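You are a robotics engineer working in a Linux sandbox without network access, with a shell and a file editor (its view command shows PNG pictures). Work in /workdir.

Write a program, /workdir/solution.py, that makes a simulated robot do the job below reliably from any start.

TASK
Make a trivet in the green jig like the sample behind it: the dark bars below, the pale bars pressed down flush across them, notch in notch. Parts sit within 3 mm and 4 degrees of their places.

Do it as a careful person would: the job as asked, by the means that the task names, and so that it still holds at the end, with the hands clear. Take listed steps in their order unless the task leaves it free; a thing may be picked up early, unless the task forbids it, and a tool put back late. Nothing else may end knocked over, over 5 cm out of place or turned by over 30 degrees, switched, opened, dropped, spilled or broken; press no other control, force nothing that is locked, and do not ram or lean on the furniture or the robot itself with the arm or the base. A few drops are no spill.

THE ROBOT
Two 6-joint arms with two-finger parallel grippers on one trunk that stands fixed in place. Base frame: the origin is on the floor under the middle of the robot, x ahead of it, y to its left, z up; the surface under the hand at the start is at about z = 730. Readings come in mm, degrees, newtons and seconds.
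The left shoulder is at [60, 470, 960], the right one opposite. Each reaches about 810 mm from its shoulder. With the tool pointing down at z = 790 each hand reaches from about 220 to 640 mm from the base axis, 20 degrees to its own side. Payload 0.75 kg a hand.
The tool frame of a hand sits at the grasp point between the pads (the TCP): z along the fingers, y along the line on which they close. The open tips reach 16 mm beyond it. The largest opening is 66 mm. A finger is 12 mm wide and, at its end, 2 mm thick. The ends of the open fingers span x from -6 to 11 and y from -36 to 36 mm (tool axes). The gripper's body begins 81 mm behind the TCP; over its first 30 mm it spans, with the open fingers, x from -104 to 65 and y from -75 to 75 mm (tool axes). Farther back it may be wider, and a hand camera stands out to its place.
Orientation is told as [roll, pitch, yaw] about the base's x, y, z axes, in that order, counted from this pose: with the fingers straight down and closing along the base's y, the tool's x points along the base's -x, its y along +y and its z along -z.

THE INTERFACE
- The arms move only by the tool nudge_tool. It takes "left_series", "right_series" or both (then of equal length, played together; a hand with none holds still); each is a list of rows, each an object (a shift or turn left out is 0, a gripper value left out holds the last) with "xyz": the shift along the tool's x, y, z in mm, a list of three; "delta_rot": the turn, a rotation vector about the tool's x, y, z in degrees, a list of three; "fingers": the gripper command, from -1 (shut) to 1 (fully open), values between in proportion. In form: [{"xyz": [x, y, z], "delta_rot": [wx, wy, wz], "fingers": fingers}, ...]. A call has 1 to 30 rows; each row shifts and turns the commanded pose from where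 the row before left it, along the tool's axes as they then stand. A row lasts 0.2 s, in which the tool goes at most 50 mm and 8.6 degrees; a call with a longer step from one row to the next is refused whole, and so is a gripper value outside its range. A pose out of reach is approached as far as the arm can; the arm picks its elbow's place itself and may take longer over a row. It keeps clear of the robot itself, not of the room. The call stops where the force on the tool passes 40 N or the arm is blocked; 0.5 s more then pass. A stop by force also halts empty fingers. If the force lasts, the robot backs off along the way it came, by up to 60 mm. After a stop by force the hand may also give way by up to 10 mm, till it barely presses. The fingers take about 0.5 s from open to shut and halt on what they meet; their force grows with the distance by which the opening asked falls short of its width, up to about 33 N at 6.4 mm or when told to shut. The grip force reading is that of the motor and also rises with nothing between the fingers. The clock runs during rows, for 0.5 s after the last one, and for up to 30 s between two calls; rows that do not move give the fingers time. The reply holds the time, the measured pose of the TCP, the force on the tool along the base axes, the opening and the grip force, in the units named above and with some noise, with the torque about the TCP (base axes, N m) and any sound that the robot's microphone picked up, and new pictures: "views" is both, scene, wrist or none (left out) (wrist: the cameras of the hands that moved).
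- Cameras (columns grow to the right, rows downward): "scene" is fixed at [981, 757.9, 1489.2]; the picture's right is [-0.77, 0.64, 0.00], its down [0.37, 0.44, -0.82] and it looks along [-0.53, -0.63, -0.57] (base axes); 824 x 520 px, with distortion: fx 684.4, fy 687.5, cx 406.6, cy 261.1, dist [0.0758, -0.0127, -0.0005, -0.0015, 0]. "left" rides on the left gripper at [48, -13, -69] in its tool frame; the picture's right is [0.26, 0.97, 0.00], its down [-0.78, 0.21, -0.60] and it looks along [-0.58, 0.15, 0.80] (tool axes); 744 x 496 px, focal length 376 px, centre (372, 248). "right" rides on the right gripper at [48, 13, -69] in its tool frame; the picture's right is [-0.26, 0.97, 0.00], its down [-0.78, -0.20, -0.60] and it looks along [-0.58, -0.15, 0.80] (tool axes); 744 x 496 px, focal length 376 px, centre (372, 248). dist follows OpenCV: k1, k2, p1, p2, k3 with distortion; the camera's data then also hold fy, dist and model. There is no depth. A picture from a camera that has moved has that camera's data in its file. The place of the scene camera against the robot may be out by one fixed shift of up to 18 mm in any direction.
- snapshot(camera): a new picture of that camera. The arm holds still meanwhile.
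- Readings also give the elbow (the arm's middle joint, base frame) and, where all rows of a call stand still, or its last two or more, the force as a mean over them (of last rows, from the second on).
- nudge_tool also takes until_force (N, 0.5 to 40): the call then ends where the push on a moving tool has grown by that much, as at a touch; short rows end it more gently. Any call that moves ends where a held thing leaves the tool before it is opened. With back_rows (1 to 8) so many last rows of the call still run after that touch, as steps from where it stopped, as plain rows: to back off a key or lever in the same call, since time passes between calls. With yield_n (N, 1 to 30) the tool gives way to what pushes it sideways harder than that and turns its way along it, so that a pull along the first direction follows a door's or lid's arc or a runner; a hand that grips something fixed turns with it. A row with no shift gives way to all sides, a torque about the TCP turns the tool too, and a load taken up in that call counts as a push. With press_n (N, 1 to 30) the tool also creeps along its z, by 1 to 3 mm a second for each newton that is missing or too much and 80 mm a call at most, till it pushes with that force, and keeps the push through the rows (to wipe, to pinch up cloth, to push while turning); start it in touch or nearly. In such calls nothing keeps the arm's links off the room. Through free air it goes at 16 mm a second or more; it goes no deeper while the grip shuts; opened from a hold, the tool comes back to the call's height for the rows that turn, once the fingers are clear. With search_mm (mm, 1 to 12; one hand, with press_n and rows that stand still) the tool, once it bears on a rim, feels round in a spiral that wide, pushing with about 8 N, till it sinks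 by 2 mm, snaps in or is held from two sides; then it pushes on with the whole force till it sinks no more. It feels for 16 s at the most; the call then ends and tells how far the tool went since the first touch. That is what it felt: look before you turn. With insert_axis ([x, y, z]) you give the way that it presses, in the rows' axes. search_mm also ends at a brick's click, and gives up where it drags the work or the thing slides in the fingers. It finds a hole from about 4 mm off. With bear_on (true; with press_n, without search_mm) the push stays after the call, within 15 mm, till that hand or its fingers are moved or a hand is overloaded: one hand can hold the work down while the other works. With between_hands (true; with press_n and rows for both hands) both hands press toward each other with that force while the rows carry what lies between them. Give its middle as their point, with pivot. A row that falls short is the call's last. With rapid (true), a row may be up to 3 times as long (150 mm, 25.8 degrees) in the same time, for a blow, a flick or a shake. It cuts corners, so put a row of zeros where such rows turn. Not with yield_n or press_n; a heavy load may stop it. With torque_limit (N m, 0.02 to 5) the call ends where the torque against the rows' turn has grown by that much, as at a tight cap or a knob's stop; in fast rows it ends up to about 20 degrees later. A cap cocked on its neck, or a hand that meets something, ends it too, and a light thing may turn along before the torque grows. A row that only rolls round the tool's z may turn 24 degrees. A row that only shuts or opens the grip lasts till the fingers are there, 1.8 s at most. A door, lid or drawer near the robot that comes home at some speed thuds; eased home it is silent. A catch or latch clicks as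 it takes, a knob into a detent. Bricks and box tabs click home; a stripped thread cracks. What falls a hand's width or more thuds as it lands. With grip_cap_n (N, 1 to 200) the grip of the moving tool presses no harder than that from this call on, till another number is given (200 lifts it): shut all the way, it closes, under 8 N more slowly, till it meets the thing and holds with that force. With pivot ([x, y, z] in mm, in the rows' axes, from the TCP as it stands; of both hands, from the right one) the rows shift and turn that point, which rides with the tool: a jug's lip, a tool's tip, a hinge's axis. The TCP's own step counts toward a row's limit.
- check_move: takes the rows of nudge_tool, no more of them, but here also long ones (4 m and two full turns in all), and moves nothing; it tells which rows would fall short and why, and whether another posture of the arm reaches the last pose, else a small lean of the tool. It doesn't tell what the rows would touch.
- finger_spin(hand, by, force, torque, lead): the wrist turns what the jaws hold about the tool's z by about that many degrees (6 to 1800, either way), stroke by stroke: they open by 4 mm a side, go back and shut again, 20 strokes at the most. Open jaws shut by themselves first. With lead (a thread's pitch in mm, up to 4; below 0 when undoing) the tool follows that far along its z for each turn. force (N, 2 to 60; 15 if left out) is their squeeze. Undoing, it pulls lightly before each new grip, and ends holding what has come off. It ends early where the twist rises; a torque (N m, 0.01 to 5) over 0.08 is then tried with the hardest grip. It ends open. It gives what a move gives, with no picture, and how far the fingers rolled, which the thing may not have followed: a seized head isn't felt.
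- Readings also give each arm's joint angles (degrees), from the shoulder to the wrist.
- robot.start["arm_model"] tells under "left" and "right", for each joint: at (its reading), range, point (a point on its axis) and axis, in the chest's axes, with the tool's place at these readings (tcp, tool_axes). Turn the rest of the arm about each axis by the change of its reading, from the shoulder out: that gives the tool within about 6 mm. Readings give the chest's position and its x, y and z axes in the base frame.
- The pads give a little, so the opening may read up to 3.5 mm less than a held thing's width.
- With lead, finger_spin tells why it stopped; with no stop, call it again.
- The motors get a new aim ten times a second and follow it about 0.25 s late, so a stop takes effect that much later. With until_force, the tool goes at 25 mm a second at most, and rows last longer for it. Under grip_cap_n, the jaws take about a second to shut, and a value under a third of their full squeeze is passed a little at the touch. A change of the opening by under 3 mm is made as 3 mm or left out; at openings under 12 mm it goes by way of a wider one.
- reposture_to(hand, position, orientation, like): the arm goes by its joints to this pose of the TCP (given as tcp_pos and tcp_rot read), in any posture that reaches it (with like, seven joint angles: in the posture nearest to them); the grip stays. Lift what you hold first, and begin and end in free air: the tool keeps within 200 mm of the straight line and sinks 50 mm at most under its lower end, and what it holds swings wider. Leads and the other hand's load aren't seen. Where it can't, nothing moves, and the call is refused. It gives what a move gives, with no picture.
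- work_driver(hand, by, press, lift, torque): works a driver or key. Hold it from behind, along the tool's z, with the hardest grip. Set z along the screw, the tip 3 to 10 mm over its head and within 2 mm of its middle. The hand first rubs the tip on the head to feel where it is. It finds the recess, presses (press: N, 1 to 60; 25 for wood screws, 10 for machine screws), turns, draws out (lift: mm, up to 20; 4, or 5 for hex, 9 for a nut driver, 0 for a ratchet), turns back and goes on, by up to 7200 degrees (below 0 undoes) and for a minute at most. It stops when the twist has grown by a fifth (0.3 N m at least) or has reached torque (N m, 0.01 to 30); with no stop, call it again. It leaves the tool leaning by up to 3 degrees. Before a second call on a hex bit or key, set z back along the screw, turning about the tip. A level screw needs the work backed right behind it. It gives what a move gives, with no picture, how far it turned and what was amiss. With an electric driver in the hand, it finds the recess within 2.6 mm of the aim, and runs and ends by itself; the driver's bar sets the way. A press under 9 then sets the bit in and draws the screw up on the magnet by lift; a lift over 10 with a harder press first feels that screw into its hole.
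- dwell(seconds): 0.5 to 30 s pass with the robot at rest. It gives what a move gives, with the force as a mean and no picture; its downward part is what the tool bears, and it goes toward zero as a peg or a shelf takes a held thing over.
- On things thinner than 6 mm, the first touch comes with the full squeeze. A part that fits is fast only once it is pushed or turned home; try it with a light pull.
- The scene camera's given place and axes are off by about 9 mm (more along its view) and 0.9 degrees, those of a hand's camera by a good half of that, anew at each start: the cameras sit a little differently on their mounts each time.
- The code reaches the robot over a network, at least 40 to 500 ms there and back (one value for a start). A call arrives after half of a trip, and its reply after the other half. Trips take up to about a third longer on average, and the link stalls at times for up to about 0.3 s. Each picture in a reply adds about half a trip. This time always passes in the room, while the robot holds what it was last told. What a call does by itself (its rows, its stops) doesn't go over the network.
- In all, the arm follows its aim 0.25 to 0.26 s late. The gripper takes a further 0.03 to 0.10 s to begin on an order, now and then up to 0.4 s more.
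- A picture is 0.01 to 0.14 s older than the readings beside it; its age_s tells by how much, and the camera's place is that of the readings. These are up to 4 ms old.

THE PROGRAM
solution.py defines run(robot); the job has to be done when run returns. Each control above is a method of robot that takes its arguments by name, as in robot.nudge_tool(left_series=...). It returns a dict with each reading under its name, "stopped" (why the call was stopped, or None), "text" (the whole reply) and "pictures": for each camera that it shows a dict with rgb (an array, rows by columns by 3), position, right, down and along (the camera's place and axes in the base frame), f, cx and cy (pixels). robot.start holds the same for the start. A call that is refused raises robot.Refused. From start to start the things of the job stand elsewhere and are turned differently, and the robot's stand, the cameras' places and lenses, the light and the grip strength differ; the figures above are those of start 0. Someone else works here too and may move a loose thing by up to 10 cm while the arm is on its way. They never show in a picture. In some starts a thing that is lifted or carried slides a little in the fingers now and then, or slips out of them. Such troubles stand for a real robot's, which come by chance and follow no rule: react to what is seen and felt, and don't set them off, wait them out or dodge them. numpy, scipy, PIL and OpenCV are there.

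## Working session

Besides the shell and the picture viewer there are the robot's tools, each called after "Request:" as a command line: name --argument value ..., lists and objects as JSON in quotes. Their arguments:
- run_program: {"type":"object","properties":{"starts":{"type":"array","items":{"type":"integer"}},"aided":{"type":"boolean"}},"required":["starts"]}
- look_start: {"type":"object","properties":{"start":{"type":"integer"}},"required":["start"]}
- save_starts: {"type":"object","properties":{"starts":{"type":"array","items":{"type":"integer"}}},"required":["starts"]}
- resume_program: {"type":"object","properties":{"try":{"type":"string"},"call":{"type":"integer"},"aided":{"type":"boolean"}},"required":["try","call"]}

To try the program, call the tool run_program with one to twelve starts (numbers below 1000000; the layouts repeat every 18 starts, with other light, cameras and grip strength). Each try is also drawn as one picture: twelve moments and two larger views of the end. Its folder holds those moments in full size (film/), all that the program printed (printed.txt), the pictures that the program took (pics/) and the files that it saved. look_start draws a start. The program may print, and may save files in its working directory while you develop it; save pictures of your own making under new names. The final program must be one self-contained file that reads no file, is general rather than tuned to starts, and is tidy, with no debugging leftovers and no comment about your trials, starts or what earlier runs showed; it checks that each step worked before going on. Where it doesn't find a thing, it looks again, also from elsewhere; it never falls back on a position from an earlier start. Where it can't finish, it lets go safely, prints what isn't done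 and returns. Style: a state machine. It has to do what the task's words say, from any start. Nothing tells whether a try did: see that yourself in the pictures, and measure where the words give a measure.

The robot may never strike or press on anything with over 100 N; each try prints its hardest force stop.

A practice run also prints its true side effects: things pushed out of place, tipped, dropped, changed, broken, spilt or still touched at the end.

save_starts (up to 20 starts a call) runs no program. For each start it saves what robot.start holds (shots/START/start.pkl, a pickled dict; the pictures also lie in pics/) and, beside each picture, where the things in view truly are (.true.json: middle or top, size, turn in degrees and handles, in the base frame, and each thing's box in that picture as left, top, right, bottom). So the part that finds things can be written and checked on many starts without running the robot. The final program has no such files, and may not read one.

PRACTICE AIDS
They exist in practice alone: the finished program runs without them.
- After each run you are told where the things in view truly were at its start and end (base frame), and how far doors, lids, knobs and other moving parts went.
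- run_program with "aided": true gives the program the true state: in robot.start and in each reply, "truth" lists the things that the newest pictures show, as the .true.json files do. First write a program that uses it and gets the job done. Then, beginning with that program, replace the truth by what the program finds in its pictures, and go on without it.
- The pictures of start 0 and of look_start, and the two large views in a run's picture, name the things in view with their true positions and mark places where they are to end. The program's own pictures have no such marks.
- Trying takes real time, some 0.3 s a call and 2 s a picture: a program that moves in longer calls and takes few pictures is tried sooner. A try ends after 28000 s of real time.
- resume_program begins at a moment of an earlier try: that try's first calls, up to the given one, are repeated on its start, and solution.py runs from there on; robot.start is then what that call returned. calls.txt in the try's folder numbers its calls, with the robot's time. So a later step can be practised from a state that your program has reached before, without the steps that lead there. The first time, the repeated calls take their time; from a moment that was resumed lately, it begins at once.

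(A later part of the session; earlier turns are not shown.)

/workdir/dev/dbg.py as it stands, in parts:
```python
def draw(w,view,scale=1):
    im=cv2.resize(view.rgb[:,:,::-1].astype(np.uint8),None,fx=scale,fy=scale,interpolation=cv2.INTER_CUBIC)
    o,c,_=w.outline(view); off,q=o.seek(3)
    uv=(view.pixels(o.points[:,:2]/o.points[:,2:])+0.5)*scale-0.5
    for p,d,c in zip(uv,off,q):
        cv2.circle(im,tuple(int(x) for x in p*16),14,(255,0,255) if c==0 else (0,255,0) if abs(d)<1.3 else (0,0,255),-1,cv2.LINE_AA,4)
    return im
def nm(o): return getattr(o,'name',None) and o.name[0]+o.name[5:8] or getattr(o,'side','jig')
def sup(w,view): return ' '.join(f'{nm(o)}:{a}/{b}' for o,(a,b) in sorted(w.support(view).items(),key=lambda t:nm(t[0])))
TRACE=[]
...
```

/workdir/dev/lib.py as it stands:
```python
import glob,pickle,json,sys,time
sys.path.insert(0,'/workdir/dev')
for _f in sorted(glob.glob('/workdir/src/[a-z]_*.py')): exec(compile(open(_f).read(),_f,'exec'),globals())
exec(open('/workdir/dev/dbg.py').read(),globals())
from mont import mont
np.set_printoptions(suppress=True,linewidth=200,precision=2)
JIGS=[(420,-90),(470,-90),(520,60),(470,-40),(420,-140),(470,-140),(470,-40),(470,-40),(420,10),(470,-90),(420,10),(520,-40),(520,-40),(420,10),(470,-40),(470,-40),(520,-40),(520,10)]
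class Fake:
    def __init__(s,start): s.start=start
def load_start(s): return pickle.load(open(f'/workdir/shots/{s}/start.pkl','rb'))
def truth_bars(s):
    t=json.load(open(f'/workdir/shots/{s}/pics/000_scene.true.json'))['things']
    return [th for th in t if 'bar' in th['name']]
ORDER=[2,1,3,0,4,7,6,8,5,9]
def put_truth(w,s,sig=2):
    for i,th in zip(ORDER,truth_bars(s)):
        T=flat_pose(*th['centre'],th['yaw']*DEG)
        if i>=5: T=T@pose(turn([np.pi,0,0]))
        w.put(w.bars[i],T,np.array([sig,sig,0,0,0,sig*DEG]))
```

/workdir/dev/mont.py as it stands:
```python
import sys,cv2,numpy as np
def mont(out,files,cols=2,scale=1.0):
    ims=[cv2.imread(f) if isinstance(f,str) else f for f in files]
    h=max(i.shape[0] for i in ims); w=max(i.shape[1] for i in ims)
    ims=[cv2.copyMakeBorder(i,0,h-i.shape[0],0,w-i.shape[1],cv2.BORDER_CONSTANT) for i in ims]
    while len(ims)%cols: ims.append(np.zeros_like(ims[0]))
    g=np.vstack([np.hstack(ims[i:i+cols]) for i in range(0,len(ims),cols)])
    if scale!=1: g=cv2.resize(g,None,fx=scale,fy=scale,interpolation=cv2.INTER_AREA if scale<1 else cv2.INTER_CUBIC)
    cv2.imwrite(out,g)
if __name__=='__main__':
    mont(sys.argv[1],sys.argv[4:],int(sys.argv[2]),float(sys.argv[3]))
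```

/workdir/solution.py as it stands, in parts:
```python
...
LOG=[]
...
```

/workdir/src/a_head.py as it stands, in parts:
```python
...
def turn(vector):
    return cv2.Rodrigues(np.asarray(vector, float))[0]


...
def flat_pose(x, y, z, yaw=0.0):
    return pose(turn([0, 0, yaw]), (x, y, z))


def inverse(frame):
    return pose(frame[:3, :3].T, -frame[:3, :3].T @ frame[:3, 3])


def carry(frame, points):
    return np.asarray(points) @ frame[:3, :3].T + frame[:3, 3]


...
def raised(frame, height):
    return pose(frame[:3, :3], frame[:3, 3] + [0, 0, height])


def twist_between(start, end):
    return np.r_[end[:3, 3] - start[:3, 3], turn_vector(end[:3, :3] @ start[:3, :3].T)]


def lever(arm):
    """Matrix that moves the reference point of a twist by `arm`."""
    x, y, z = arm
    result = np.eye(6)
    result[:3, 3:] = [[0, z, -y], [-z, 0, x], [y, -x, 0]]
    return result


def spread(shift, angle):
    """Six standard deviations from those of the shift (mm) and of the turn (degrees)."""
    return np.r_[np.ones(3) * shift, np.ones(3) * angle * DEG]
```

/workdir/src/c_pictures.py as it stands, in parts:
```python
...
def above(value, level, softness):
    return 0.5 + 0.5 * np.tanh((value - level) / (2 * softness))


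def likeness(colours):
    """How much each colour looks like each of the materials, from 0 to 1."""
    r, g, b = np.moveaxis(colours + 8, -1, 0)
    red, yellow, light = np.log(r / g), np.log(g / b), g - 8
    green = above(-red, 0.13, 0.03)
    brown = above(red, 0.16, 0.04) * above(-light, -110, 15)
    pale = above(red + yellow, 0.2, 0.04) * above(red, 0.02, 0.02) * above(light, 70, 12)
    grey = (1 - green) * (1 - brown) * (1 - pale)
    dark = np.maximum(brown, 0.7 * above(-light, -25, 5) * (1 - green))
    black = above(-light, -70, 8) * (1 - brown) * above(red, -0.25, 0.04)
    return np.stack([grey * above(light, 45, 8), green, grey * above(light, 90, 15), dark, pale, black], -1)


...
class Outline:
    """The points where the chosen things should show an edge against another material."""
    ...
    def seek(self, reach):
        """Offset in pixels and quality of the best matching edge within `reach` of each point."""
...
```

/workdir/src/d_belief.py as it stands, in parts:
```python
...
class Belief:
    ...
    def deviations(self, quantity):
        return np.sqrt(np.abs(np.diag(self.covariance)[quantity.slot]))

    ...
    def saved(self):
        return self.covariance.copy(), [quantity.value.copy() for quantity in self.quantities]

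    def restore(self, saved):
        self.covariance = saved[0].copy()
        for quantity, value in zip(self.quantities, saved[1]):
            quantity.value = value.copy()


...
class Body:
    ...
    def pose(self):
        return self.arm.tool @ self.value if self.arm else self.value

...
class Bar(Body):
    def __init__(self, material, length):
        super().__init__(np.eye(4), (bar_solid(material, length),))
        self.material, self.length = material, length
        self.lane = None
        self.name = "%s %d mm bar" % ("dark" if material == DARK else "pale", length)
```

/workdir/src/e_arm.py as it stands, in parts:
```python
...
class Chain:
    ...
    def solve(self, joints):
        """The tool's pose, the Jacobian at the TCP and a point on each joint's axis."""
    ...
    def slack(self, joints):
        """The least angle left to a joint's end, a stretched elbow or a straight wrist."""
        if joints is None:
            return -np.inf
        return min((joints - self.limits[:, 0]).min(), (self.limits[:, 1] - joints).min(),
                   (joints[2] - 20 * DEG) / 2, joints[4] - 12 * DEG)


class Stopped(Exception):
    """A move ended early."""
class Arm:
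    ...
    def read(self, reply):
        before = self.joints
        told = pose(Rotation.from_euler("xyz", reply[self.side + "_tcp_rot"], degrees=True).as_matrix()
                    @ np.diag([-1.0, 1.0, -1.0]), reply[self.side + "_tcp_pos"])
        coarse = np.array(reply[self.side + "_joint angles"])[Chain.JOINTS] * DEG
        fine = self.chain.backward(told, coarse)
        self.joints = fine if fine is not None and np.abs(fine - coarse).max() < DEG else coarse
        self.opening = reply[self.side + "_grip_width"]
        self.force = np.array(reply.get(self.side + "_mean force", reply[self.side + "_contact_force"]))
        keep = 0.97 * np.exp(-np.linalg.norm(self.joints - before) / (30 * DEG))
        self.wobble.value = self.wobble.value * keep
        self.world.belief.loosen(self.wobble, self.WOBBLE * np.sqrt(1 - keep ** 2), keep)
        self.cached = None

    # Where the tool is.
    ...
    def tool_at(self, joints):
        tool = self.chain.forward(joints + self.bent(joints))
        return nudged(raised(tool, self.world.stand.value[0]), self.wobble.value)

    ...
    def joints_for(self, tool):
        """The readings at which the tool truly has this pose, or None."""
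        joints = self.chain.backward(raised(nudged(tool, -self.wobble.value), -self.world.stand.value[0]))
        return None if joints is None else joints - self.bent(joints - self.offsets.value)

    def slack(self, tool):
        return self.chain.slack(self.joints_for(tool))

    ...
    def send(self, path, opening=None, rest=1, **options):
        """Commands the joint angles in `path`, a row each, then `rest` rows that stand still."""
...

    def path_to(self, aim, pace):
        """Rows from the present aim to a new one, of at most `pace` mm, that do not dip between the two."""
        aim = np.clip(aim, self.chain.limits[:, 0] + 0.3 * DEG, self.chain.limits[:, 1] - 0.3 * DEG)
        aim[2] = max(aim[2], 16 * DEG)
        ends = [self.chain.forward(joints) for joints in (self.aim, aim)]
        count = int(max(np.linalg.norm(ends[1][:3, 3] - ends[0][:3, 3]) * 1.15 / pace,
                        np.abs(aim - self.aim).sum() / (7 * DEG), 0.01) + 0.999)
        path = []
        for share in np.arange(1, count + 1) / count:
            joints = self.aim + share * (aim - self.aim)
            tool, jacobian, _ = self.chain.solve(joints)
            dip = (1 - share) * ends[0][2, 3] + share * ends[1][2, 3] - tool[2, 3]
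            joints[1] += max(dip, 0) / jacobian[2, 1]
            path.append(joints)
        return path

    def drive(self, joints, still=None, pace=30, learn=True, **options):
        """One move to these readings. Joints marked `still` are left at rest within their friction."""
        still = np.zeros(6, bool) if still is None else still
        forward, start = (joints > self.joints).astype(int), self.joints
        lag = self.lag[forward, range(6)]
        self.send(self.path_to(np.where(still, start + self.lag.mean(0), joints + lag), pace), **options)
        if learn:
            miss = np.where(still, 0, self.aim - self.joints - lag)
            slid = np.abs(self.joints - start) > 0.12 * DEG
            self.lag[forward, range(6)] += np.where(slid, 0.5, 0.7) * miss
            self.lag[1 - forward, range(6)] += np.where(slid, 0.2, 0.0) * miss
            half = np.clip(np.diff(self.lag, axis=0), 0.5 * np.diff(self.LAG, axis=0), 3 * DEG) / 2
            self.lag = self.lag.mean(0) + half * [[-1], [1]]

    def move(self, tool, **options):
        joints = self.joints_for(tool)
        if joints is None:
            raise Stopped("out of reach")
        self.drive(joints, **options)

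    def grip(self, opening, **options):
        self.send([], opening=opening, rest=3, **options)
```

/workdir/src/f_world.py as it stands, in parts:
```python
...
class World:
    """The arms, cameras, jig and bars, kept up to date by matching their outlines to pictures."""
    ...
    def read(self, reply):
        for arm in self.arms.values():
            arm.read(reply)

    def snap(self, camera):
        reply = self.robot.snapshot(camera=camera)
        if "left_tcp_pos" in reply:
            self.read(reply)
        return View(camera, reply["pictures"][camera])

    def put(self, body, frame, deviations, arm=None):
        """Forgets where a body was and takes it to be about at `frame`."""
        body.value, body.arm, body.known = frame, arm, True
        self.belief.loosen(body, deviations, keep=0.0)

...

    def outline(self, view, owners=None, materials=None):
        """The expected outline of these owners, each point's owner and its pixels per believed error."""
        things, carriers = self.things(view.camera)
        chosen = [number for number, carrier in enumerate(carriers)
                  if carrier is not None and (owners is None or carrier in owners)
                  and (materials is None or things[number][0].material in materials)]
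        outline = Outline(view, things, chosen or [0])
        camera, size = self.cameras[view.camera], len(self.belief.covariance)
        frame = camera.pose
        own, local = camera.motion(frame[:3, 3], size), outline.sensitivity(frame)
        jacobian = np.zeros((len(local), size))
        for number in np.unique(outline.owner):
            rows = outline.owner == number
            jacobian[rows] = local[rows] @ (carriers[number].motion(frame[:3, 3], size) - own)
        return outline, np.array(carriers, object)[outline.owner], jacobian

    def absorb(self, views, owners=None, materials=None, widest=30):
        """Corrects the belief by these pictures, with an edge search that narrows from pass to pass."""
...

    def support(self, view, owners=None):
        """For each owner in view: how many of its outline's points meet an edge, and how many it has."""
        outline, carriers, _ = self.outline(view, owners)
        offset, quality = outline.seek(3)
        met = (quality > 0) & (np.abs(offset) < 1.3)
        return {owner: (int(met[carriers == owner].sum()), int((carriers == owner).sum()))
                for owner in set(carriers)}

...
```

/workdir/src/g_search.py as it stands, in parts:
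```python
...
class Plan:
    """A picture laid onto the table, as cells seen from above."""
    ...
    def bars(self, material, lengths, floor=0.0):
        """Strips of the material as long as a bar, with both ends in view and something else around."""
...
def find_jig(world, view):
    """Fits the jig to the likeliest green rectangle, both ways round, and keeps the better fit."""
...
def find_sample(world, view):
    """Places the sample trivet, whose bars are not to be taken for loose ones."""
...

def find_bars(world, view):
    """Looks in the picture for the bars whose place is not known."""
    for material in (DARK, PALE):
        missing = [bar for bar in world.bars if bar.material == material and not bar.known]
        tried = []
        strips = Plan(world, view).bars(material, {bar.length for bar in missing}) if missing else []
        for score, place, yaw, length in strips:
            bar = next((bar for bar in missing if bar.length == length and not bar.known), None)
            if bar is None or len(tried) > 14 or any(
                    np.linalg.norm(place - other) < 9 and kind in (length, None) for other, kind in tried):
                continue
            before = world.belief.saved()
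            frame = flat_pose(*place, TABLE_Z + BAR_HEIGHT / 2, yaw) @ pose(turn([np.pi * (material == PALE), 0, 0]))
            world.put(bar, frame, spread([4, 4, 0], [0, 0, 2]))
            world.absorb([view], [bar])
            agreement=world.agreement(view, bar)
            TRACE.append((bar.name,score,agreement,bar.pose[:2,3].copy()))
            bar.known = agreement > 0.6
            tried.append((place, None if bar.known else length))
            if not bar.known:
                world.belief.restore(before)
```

```bash
cd /workdir; python3 - <<'E'
p='src/c_pictures.py'; s=open(p).read()
a=s.index("    red, yellow, light ="); b=s.index("    grey = ")
s=s[:a]+'''    red, yellow, light = np.log(r / g), np.log(g / b), g - 8
    green = above(g - r, 13, 2)
    brown = above(red, 0.15, 0.035) * above(red - yellow, -0.1, 0.04) * above(-light, -120, 15)
    pale = above((r + g) / 2 - b, 23, 2.5) * above(yellow - red, 0.04, 0.03) * (1 - green)
'''+s[b:]
open(p,'w').write(s)
p='src/f_world.py'; s=open(p).read()
s=s.replace("def outline(self, view, owners=None, materials=None):","def outline(self, view, owners=None, materials=None, spacing=5.0):")
s=s.replace("Outline(view, things, chosen or [0])","Outline(view, things, chosen or [0], spacing)")
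a=s.index("    def support(")
s=s[:a]+'''    def matches(self, view, body):
        """The points of a body's expected outline, in its own frame, and which of them meet an edge."""
        outline, owners, _ = self.outline(view, [body], spacing=2.5)
        offset, quality = outline.seek(3)
        points = carry(inverse(body.pose) @ self.cameras[view.camera].pose, outline.points)
        mine = owners == body
        return points[mine], ((quality > 0) & (np.abs(offset) < 1.3))[mine]

    def agreement(self, view, body):
        met = self.matches(view, body)[1]
        return met.sum() / (len(met) + 5)


'''
open(p,'w').write(s)
p='src/g_search.py'; s=open(p).read()
a=s.index("def find_bars(")
s=s[:a]+'''def whole_agreement(world, view, bar):
    """Like the agreement, but low unless both ends of the bar are seen where they belong."""
    points, met = world.matches(view, bar)
    ends = [met[sign * points[:, 0] > bar.length / 2 - 4] for sign in (-1, 1)]
    return min([met.sum() / (len(met) + 5)] + [0.3 + end.sum() / (len(end) + 1) for end in ends])


def find_bars(world, view):
    """Looks in the picture for the bars whose place is not known."""
    for material in (DARK, PALE):
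        missing = [bar for bar in world.bars if bar.material == material and not bar.known]
        tried = []
        strips = Plan(world, view).bars(material, {bar.length for bar in missing}) if missing else []
        for score, place, yaw, length in sorted(strips, key=lambda strip: -strip[0] - strip[3] / 1000):
            bar = next((bar for bar in missing if bar.length == length and not bar.known), None)
            taken = any((np.abs(carry(inverse(other.pose), [*place, 0])[:2]) < [other.length / 2, 12]).all()
                        for other in missing if other.known)
            if bar is None or taken or len(tried) > 20 or any(
                    np.linalg.norm(place - other) < 9 and kind == length for other, kind in tried):
                continue
            tried.append((place, length))
            before = world.belief.saved()
            frame = flat_pose(*place, TABLE_Z + BAR_HEIGHT / 2, yaw) @ pose(turn([np.pi * (material == PALE), 0, 0]))
            world.put(bar, frame, spread([4, 4, 0], [0, 0, 2]))
            world.absorb([view], [bar])
            agreement=whole_agreement(world, view, bar)
            TRACE.append((bar.name,score,agreement,bar.pose[:2,3].copy()))
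            bar.known = agreement > 0.7
            if not bar.known:
                world.belief.restore(before)
'''
open(p,'w').write(s)
p='dev/dbg.py'; s=open(p).read()
s+='''
def support(w, view, owners=None):
    outline, carriers, _ = w.outline(view, owners)
    offset, quality = outline.seek(3)
    met = (quality > 0) & (np.abs(offset) < 1.3)
    return {owner: (int(met[carriers == owner].sum()), int((carriers == owner).sum())) for owner in set(carriers)}
'''
s=s.replace("w.support(view)","support(w,view)")
open(p,'w').write(s)
E
dev/py dev/t2.py | grep -v sample
```

```text
0 True [ 19.32 -15.93] 7 3.6 d190:0.86/0.95 d218:0.80/0.96 d190:0.79/0.93 d124:0.80/0.93 d124:0.77/0.85 p218:0.64/0.87 p190:0.63/0.95 p190:0.63/0.63 p124:0.68/0.64 p124:0.56/0.47 p124:0.48/0.55!141
1 True [33.68 -1.34] 10 3.5 d190:0.85/0.97 d218:0.79/0.97 d124:0.88/0.94 d124:0.86/0.89 d190:0.74/0.96 p124:0.75/0.78 p124:0.73/0.83 p218:0.62/0.79 p190:0.62/0.92 p190:0.61/0.87
2 True [-5.42 -6.81] 9 4.1 d190:0.90/0.94 d218:0.87/0.95 d190:0.78/0.96 d124:0.66/0.88 d124:0.63/0.94 p218:0.74/0.95 p190:0.77/0.73 p190:0.75/0.93 p124:0.74/0.93 p124:0.71/0.32
3 True [ 0.32 -0.33] 9 3.7 d190:0.88/0.96 d190:0.78/0.92 d124:0.75/0.86!227 d124:0.65/0.75 p190:0.84/0.89 p190:0.84/0.91 p218:0.70/0.90 p124:0.77/0.88 p124:0.74/0.80
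4 True [-20.66  10.08] 8 3.7 d218:0.90/0.96 d190:0.93/0.97 d190:0.90/0.96 d124:0.88/0.93 d124:0.86/0.94 p190:0.70/0.90 p218:0.67/0.94 p190:0.68/0.87 p124:0.64/0.30 p124:0.60/0.30
5 True [ 2.23 26.24] 9 4.1 d190:0.77/0.95 d218:0.70/0.95 d124:0.71/0.92 d124:0.71/0.90 d190:0.41/0.73!217 p218:0.84/0.80 p190:0.82/0.93 p124:0.86/0.83 p190:0.77/0.63 p124:0.78/0.52!400 p124:0.76/0.69 p124:0.64/0.70!138
6 True [-8.83 -9.58] 8 4.3 d218:0.91/0.95 d190:0.93/0.95 d190:0.89/0.95 d124:0.80/0.94 d124:0.77/0.93 p218:0.64/0.72 p190:0.66/0.85 p124:0.69/0.51 p190:0.62/0.85 p124:0.65/0.50!340 p124:0.45/0.15
7 True [-5.23  5.91] 10 3.3 d218:0.90/0.94 d190:0.93/0.92 d190:0.86/0.93 d124:0.77/0.90 d124:0.71/0.94 p190:0.82/0.93 p218:0.76/0.93 p190:0.75/0.95!7 p124:0.80/0.89 p124:0.78/0.84
8 True [ 0.97 -4.43] 8 3.8 d190:0.87/0.95 d218:0.83/0.96 d190:0.79/0.95 d124:0.79/0.93 d124:0.73/0.74 p190:0.84/0.95 p218:0.81/0.97 p190:0.79/0.95 p124:0.74/0.67 p124:0.67/0.68
9 True [ 3.42 -5.29] 9 3.5 d190:0.89/0.96 d218:0.80/0.93 d190:0.75/0.96 d124:0.80/0.94 d124:0.74/0.87 p124:0.78/0.68 p124:0.74/0.77 p218:0.64/0.90 p190:0.66/0.92 p190:0.59/0.77
10 True [-2.77  7.1 ] 8 5.1 d190:0.82/0.94 d190:0.79/0.90 d218:0.74/0.87 d124:0.76/0.67 d124:0.65/0.88 p218:0.87/0.93 p190:0.88/0.86 p190:0.84/0.95 p124:0.82/0.58 p124:0.75/0.72
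11 True [-4.07 18.49] 10 4.3 d218:0.87/0.96 d190:0.87/0.94 d190:0.68/0.93 d124:0.74/0.93 d124:0.63/0.91 p218:0.92/0.97 p190:0.89/0.95 p190:0.86/0.94 p124:0.83/0.80 p124:0.80/0.77
12 True [ 0.79 -2.12] 9 4.0 d190:0.89/0.92 d190:0.88/0.96 d218:0.83/0.95 d124:0.64/0.94 d124:0.56/0.82 p190:0.82/0.95 p190:0.82/0.93 p218:0.79/0.93 p124:0.77/0.94 p124:0.64/0.65
13 True [11.99 -5.18] 8 4.6 d190:0.80/0.95 d190:0.76/0.63 d218:0.69/0.73 d124:0.64/0.83 d124:0.60/0.91 p190:0.86/0.91 p218:0.79/0.89 p190:0.79/0.95 p124:0.60/0.68 p124:0.58/0.74
14 True [-10.21  25.48] 10 3.8 d190:0.84/0.95 d218:0.73/0.94 d190:0.67/0.80 d124:0.70/0.92 d124:0.64/0.93 p218:0.85/0.95 p190:0.84/0.96!7 p190:0.83/0.93 p124:0.81/0.81!7 p124:0.76/0.79!7
15 True [ 21.05 -17.76] 8 3.9 d190:0.90/0.95 d218:0.86/0.94 d190:0.86/0.95 d124:0.68/0.90 d124:0.67/0.94 p218:0.71/0.95 p190:0.73/0.63 p124:0.75/0.83 p190:0.63/0.80 p124:0.66/0.69 p124:0.58/0.55!129 p124:0.49/0.55!154 p124:0.49/0.53!184 p124:0.49/0.55!159 p124:0.48/0.48!97 p124:0.47/0.51!138 p124:0.47/0.55!171
16 True [-3.34  7.65] 10 3.7 d218:0.82/0.95 d190:0.85/0.94 d190:0.83/0.95 d124:0.69/0.90 d124:0.62/0.90 p124:0.65/0.91 p124:0.64/0.79 p190:0.56/0.79 p218:0.44/0.71 p190:0.40/0.95
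17 True [-5.16  4.33] 8 4.9 d190:0.84/0.92 d190:0.84/0.96 d218:0.80/0.95 d124:0.60/0.73 d124:0.51/0.87 p190:0.80/0.94 p218:0.75/0.96 p190:0.75/0.96 p124:0.75/0.67 p124:0.60/0.41
```

```bash
cd /workdir; python3 - <<'E'
p='src/e_arm.py'; s=open(p).read()
a=s.index("    def path_to("); 
s=s[:a]+'''    def path_to(self, aim, pace):
        """Rows from the present aim to a new one, in which neither fingers nor load dip below the two."""
        aim = np.clip(aim, self.chain.limits[:, 0] + 0.3 * DEG, self.chain.limits[:, 1] - 0.3 * DEG)
        aim[2] = max(aim[2], 16 * DEG)
        points = np.vstack([FINGERTIP] + [carry(bar.value, bar.ends) for bar in self.world.bars if bar.arm is self])
        first, last = (carry(self.chain.forward(joints), points) for joints in (self.aim, aim))
        count = int(max(np.linalg.norm(last[0] - first[0]) * 1.2 / pace,
                        np.abs(aim - self.aim).sum() / (7 * DEG), 0.01) + 0.999)
        path = []
        for share in np.arange(1, count + 1) / count:
            joints = self.aim + share * (aim - self.aim)
            tool, jacobian, _ = self.chain.solve(joints)
            dip = (1 - share) * first[:, 2].min() + share * last[:, 2].min() - carry(tool, points)[:, 2].min()
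            joints[1] += max(dip, 0) / jacobian[2, 1]
            path.append(joints)
        return path

    def drive(self, joints, still=None, pace=30, learn=True, **options):
        """One move to these readings. Joints marked `still` are left at rest within their friction."""
        still = np.zeros(6, bool) if still is None else still
        forward, start = (joints > self.joints).astype(int), self.joints
        lag = self.lag[forward, range(6)]
        self.send(self.path_to(np.where(still, start + self.lag.mean(0), joints + lag), pace), **options)
        DRIVES.append((self.side,start,joints,still,self.aim,self.joints,learn))
        if learn:
            miss = np.where(still, 0, self.aim - self.joints - lag)
            slid = np.abs(self.joints - start) > 0.12 * DEG
            self.lag[forward, range(6)] += np.where(slid, 0.7, 0.7) * miss
            self.lag[1 - forward, range(6)] += np.where(slid, 0.4, 0.0) * miss
            half = np.clip(np.diff(self.lag, axis=0), 0.5 * np.diff(self.LAG, axis=0), 3 * DEG) / 2
            self.lag = self.lag.mean(0) + half * [[-1], [1]]

    def move(self, tool, **options):
        joints = self.joints_for(tool)
        if joints is None:
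            raise Stopped("out of reach")
        self.drive(joints, **options)

    def hover(self, goal, point, height, turning=True, **options):
        """Brings `point` of the tool to `height` over where it is at `goal`, with the wrist set for the goal.

        The wrist's joints jump rather than creep, so the three big joints do the fine work.
        """
        joints = self.joints_for(goal)
        if joints is None:
            raise Stopped("out of reach")
        still = (np.abs(joints - self.joints) < (0.4 * DEG if turning else np.inf)) & (np.arange(6) >= 3)
        joints[still] = self.joints[still]
        for _ in range(4):
            tool = self.tool_at(joints)
            jacobian = lever(tool[:3, :3] @ point) @ self.chain.solve(joints)[1]
            joints[:3] += np.linalg.solve(jacobian[:3, :3], carry(raised(goal, height), point) - carry(tool, point))
        self.drive(joints, still | (np.abs(joints - self.joints) < 0.025 * DEG), **options)

    def grip(self, opening, **options):
        self.send([], opening=opening, rest=3, **options)


'''
open(p,'w').write(s)
p='src/d_belief.py'; s=open(p).read()
s=s.replace("        self.lane = None\n","        self.ends = np.array([[-length / 2, 0, 0], [length / 2, 0, 0]])\n        self.lane = None\n")
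open(p,'w').write(s)
p='src/e_arm.py'; s=open(p).read()
s=s.replace("        self.cached = None\n","")
open(p,'w').write(s)
E
cat > src/h_plans.py <<'E'
# ---------------------------------------------------------------- choosing poses

def hand_axes(yaw, tilt, roll=0.0):
    """Fingers down and closing across `yaw`, then swung toward the camera's side by `tilt`."""
    return turn([0, 0, yaw]) @ turn([roll, 0, 0]) @ turn([0, tilt, 0]) @ np.diag([-1.0, 1.0, -1.0])


def vantage(arm, target, heading, distance):
    """Readings at which the hand's camera has a clear, steep view of `target`, facing near `heading`."""
    ray = arm.camera.value[:3, :3] @ [0, -0.15, 1]
    options = []
    for yaw, tilt in itertools.product(np.arange(0, 360, 20) * DEG, (-10 * DEG, 5 * DEG, 20 * DEG)):
        axes = hand_axes(yaw, tilt)
        eye = target - distance * axes @ ray / np.linalg.norm(ray)
        joints = arm.joints_for(pose(axes, eye - axes @ arm.camera.value[:3, 3]))
        if arm.chain.slack(joints) > 6 * DEG:
            options.append((1 - np.cos(yaw - heading) + abs(tilt - 15 * DEG), joints))
    return min(options, key=lambda option: option[0], default=(0, None))[1]


def level_frame(frame):
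    """The upright frame at the middle of a bar, with x along the bar."""
    return flat_pose(*frame[:3, 3], np.arctan2(frame[1, 0], frame[0, 0]))


def grip_frame(flip, offset, tilt, depth):
    """The tool in a bar's level frame, with the fingertips' lowest corner `depth` under the bar's top."""
    axes = hand_axes(flip * np.pi, tilt)
    tip = [offset, 0, BAR_HEIGHT / 2 - depth + 5 * abs(np.sin(tilt))]
    return pose(axes, tip - axes @ FINGERTIP)


def seat(world, material, lane, flip=0):
    """Where a bar ends up in the jig."""
    shift = (lane - 2) * PITCH
    if material == DARK:
        return world.jig.pose @ flat_pose(0, shift, BAR_HEIGHT / 2, flip * np.pi)
    return world.jig.pose @ flat_pose(shift, 0, BAR_HEIGHT / 2, (flip + 0.5) * np.pi) @ pose(turn([np.pi, 0, 0]))


E
cat > dev/probe_base.py <<'E'
import pickle
np.set_printoptions(suppress=True,linewidth=200,precision=2)
DRIVES=[]; LOG=[]
class Rec:
    def __init__(s,r): s.r=r; s.start=r.start; s.Refused=r.Refused; LOG.append(('start',{},r.start))
    def __getattr__(s,n):
        def f(**k):
            rep=getattr(s.r,n)(**k); LOG.append((n,k,rep)); return rep
        return f
NP=[0]
def shot(w,v,tag):
    NP[0]+=1; cv2.imwrite(f'v{NP[0]:03d}_{tag}.jpg',draw(w,v))
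def dump(): pickle.dump((LOG,DRIVES),open('log.pkl','wb'))
E
cat > dev/p1.py <<'E'
def look(w,a,tag,owners=None):
    v=w.snap(a.side); T0=a.tool; w.absorb([v],owners); d=twist_between(T0,a.tool)
    print('  look',NP[0]+1,tag,sup(w,v),d[:3].round(1),(d[3:]/DEG).round(2)); shot(w,v,tag); return v
def park(a):
    sg=1 if a.side=='left' else -1
    a.move(pose(hand_axes(-sg*0.3,0),(290,sg*440,960)),opening=66)
def survey(w):
    for a in w.arms.values(): park(a)
    v=w.snap('scene'); find_jig(w,v); find_sample(w,v)
    for a in w.arms.values():
        sg=1 if a.side=='left' else -1
        for n,(dx,dy,h,d) in enumerate([(0,0,-sg*40,380),(0,sg*60,180,280),(60,sg*230,0,340),(-110,sg*200,-sg*90,320)]):
            q=vantage(a,carry(w.jig.pose,[dx,dy,0]),h*DEG,d)
            a.drive(q); v=w.snap(a.side)
            if n==0: w.absorb([v],[a],None,50); w.absorb([v],[w.jig],[GREEN],100)
            w.absorb([v],None,None,40); find_sample(w,v); find_bars(w,v); w.absorb([v])
            print(a.side,n,a.tool[:3,3].round(),sup(w,v),w.jig.pose[:3,3]); shot(w,v,'survey')
        park(a)
    for b in w.bars: print(b.name,b.known,b.pose[:3,3],w.belief.deviations(b)[:2])
def err(a,goal,pts,h): 
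    return (carry(a.tool,pts)-carry(raised(goal,h),pts)).round(1).tolist()
def pick(w,a,b,G):
    goal=lambda: level_frame(b.pose)@G
    a.move(raised(goal(),90),opening=40); look(w,a,'high')
    a.hover(goal(),FINGERTIP,30); print('  e',err(a,goal(),FINGERTIP,30)); look(w,a,'low')
    a.hover(goal(),FINGERTIP,20,opening=30); print('  e',err(a,goal(),FINGERTIP,20))
    for h in (4,0):
        a.hover(goal(),FINGERTIP,h,False,pace=10); print('  e',h,err(a,goal(),FINGERTIP,h))
    look(w,a,'down')
    T=a.tool; a.grip(0); print('  grip',a.opening,LOG[-1][2][a.side+'_finger_force'],twist_between(T,a.tool)[:3])
    H=inverse(a.tool)@b.pose; print('  H',H[:3,3],H[:3,0])
    H[1,3]=0; x=H[:3,0]*[1,0,1]; x/=np.linalg.norm(x); y=np.array([0,np.sign(H[1,1]),0]); H[:3,:3]=np.c_[x,y,np.cross(x,y)]
    w.put(b,H,spread([1.5,0.4,1.5],[1.5,1.5,0.7]),a)
    a.move(raised(a.tool,60)); look(w,a,'held'); print('  H',b.value[:3,3],b.value[:3,0],b.value[:3,1],w.belief.deviations(b)*[1,1,1,57,57,57],a.opening)
def place(w,a,b,lane,flip,sink):
    goal=lambda: seat(w,b.material,lane,flip)@inverse(b.value)
    P=lambda: b.value[:3,3]
    E=lambda h: err(a,goal(),carry(b.value,b.ends),h)
    a.move(raised(goal(),60)); look(w,a,'over'); print('  e',E(60))
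    a.hover(goal(),P(),32); look(w,a,'near'); print('  e',E(32),(a.joints_for(goal())-a.joints)[3:]/DEG)
    h0=13 if b.material==DARK else 23
    a.hover(goal(),P(),h0+3); print('  e',E(h0+3))
    a.hover(goal(),P(),h0+1); look(w,a,'close'); print('  e',E(h0+1),(a.joints_for(goal())-a.joints)[3:]/DEG,b.value[:3,3])
    a.hover(goal(),P(),h0-1); print('  e',E(h0-1))
    for h in sink:
        a.hover(goal(),P(),h,False,pace=8,learn=h>8); print('  e',h,E(0),a.force)
    look(w,a,'seated'); print('  e',E(0),b.value[:3,3])
    a.grip(28)
    w.put(b,seat(w,b.material,lane,flip),spread([.5,.5,3],[1,1,.5])); b.lane=lane
    a.move(raised(a.tool,70),learn=False); a.grip(66); look(w,a,'after'); print('  off',twist_between(seat(w,b.material,lane,flip),b.pose)*[1,1,1,57,57,57])
def choose(w,a,b,lane,tilts):
    best=[]
    for flip,sf,tilt,off in itertools.product((0,1),(0,1),tilts,(0,19,-19)):
        G=grip_frame(flip,off,tilt*DEG,13 if b.material==DARK else 8)
        q=[a.joints_for(raised(level_frame(f)@G,h)) for f in (b.pose,seat(w,b.material,lane,sf)) for h in (0,60)]
        if min(a.chain.slack(x) for x in q)>4*DEG: best.append((tilts.index(tilt)*10+abs(q[0]-q[2]).sum()+(abs(off)!=19)*3,tilt,off,flip,sf,G))
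    return min(best,key=lambda t:t[0],default=None)
def run(robot):
    w=World(Rec(robot))
    try:
        survey(w)
        n=0
        for side,mat in (('left',DARK),('right',PALE)):
            a=w.arms[side]
            for lane in range(5):
                for b in w.bars:
                    if b.material!=mat or b.lane is not None or not b.known or b.length!=LANE_LENGTHS[lane]: continue
                    c=choose(w,a,b,lane,[(0,15,30),(15,0,30)][n%2])
                    if c is None: print('no',b.name,lane); continue
                    n+=1; print(b.name,lane,c[1:5]); pick(w,a,b,c[5]); place(w,a,b,lane,c[4],(6,1,-2) if mat==DARK else (14,8,2,-2,-10,-20)); break
            park(a)
    finally: dump()
E
cat > dev/mk <<'E'
#!/bin/bash
cd /workdir; cat src/[a-z]_*.py dev/dbg.py dev/probe_base.py "$@" > solution.py
E
chmod +x dev/mk; dev/mk dev/p1.py
cat > /tmp/a.py <<'E'
from lib import *
exec(open('dev/probe_base.py').read()); exec(open('dev/p1.py').read())
for s in range(18):
    w=World(Fake(load_start(s))); put_truth(w,s); w.put(w.jig,flat_pose(*JIGS[s],742),np.zeros(6))
    out=[]
    for side,mat in (('left',DARK),('right',PALE)):
        for lane in range(5):
            cs=[choose(w,w.arms[side],b,lane,(0,15,30)) for b in w.bars if b.material==mat and b.length==LANE_LENGTHS[lane]]
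            out.append(min([c[1] for c in cs if c],default='-'))
    print(s,JIGS[s],out)
E
dev/py /tmp/a.py
```

```text
0 (420, -90) ['-', '-', '-', 30, 0, 0, 0, 0, 0, 0]
1 (470, -90) ['-', '-', '-', '-', 15, 0, 0, 0, 0, 15]
2 (520, 60) ['-', 15, 15, 0, 0, 30, 30, '-', '-', '-']
3 (470, -40) ['-', '-', 30, 15, 0, 0, 0, 0, 15, 30]
4 (420, -140) ['-', '-', '-', '-', 30, 0, 0, 0, 0, 0]
5 (470, -140) ['-', '-', '-', '-', '-', 0, 0, 0, 0, 0]
6 (470, -40) ['-', '-', 30, 15, 0, 0, 0, 0, 15, 30]
7 (470, -40) ['-', '-', 30, 15, 0, 0, 0, 0, 15, 30]
8 (420, 10) [30, 15, 0, 0, 0, 0, 0, 0, 15, 30]
9 (470, -90) ['-', '-', '-', '-', 15, 0, 0, 0, 0, 15]
10 (420, 10) [30, 15, 0, 0, 0, 0, 0, 0, 15, 30]
11 (520, -40) ['-', '-', '-', 30, 15, 0, 0, 15, 30, '-']
12 (520, -40) ['-', '-', '-', 30, 15, 0, 0, 15, 30, '-']
13 (420, 10) [30, 15, 0, 0, 0, 0, 0, 0, 15, 30]
14 (470, -40) ['-', '-', 30, 15, 0, 0, 0, 0, 15, 30]
15 (470, -40) ['-', '-', 30, 15, 0, 0, 0, 0, 15, 30]
16 (520, -40) ['-', '-', '-', 30, 15, 0, 0, 15, 30, '-']
17 (520, 10) ['-', '-', 30, 15, 0, 15, 15, 30, '-', '-']
```

Request:
run_program --starts '[8]'

```text
start 8: the program crashed; ended at 222 s after 118 calls; force stops 0; side effects: none; picture: runs/004_start8/film.png
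truly, at the start (base frame, mm): long trivet bar middle [462.0, 212.0, 739.0], turned -7.0 degrees; medium trivet bar middle [527.0, 154.0, 739.0], turned -1.0 degrees; medium trivet bar middle [461.0, 277.0, 739.0], turned 5.0 degrees; short trivet bar middle [239.0, 176.0, 739.0], turned -86.0 degrees; short trivet bar middle [305.0, 235.0, 739.0], turned -87.0 degrees; long trivet bar middle [495.0, -188.0, 739.0], turned -4.0 degrees; medium trivet bar middle [546.0, -137.0, 739.0], turned -1.0 degrees; medium trivet bar middle [449.0, -263.0, 739.0], turned -6.0 degrees; short trivet bar middle [272.0, -249.0, 739.0], turned -97.0 degrees; short trivet bar middle [249.0, -99.0, 739.0], turned -98.0 degrees; tea light middle [510.0, 497.0, 738.0], turned -90.0 degrees; sample sign middle [690.0, 205.0, 750.0], turned -90.0 degrees; burner cup middle [510.0, 575.0, 739.0], turned -90.0 degrees; fondue pot middle [669.0, 535.0, 765.0], turned 0.0 degrees; sample trivet middle [690.0, 10.0, 739.0], turned -90.0 degrees; fondue fork middle [524.0, 660.0, 818.0], turned -90.0 degrees
truly, at the end (base frame, mm): long trivet bar middle [420.0, 10.0, 751.0], turned 0.0 degrees; medium trivet bar middle [420.0, 48.0, 751.0], turned 0.0 degrees; medium trivet bar middle [420.0, -28.0, 751.0], turned 0.0 degrees; short trivet bar middle [239.0, 176.0, 739.0], turned -86.0 degrees; short trivet bar middle [305.0, 235.0, 739.0], turned -87.0 degrees; long trivet bar middle [495.0, -188.0, 739.0], turned -4.0 degrees; medium trivet bar middle [546.0, -137.0, 739.0], turned -1.0 degrees; medium trivet bar middle [449.0, -263.0, 739.0], turned -6.0 degrees; short trivet bar middle [272.0, -249.0, 739.0], turned -97.0 degrees; short trivet bar middle [249.0, -99.0, 739.0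], turned -98.0 degrees; tea light middle [510.0, 497.0, 738.0], turned -90.0 degrees
:36/104 d190:55/62 d218:76/81 jig:59/66 left:59/61 [ 0.   0.2 -0.2] [0.04 0.02 0.  ]
  e [[0.1, 0.3, 2.6], [0.2, 0.2, -2.0]] [ 0.51 -0.6  -0.38]
  e [[0.3, 0.0, 5.9], [0.3, -1.2, 1.9]]
  look 33 close d190:25/105 d190:41/41 d218:64/84 jig:49/55 left:59/65 [ 0.1 -0.4  0.1] [ 0.01  0.01 -0.01]
  e [[1.5, -0.5, 1.5], [1.5, -0.0, -0.6]] [ 0.28 -0.61  0.05] [22.62  0.54 10.16]
  e [[-1.8, 1.7, -1.6], [-1.8, 2.1, -2.7]]
  e 6 [[0.8, -1.1, 8.1], [0.8, -1.0, 6.1]] [-8.3  9.5  2.3]
  e 1 [[0.6, -1.3, 5.6], [0.6, -0.8, 3.9]] [-6.4  8.   5.6]
  e -2 [[0.7, -1.4, 5.3], [0.7, -0.9, 3.6]] [-9.7 13.8 10.9]
  look 34 seated d190:14/106 d190:32/32 d218:62/76 jig:49/57 left:44/62 [-0.5 -0.   0.3] [ 0.02 -0.01 -0.04]
  e [[0.2, -1.5, 5.4], [0.2, -0.9, 3.9]] [22.61  0.54 10.17]
  look 35 after d124:15/34 d190:88/143 d190:69/75 d218:80/99 jig:165/204 left:148/169 p124:36/45 [ 0.1 -0.1 -0.4] [0.01 0.06 0.06]
  off [ 0.08 -0.2  -0.77  0.32 -0.26  0.06]
dark 124 mm bar 4 (15, -19, 1, 0)
  look 36 high d124:74/78 d124:50/106 d190:10/10 d190:6/7 d218:11/21 jig:125/129 left:117/178 p124:27/29 [-0.1  0.8 -0.2] [0.14 0.05 0.09]
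  e [1.2, 0.5, 2.4]
  look 37 low d124:91/110 d124:70/138 d190:3/3 jig:62/74 left:137/187 [0.  0.2 0.1] [0.06 0.07 0.02]
  e [1.0, -2.9, 0.1]
Traceback (most recent call last):
  File "solution.py", line 1032, in run
    n+=1; print(b.name,lane,c[1:5]); pick(w,a,b,c[5]); place(w,a,b,lane,c[4],(6,1,-2) if mat==DARK else (14,8,2,-2,-10,-20)); break
                                     ~~~~^^^^^^^^^^^^
  File "solution.py", line 990, in pick
    a.hover(goal(),FINGERTIP,h,False,pace=10); print('  e',h,err(a,goal(),FINGERTIP,h))
    ~~~~~~~^^^^^^^^^^^^^^^^^^^^^^^^^^^^^^^^^^
  File "solution.py", line 636, in hover
    self.drive(joints, still | (np.abs(joints - self.joints) < 0.025 * DEG), **options)
    ~~~~~~~~~~^^^^^^^^^^^^^^^^^^^^^^^^^^^^^^^^^^^^^^^^^^^^^^^^^^^^^^^^^^^^^^^^^^^^^^^^^
  File "solution.py", line 606, in drive
    self.send(self.path_to(np.where(still, start + self.lag.mean(0), joints + lag), pace), **options)
    ~~~~~~~~~^^^^^^^^^^^^^^^^^^^^^^^^^^^^^^^^^^^^^^^^^^^^^^^^^^^^^^^^^^^^^^^^^^^^^^^^^^^^^^^^^^^^^^^^
  File "solution.py", line 580, in send
    raise Stopped(reply["stopped"] or "out of reach")
<run_path>.Stopped: out of reach
```

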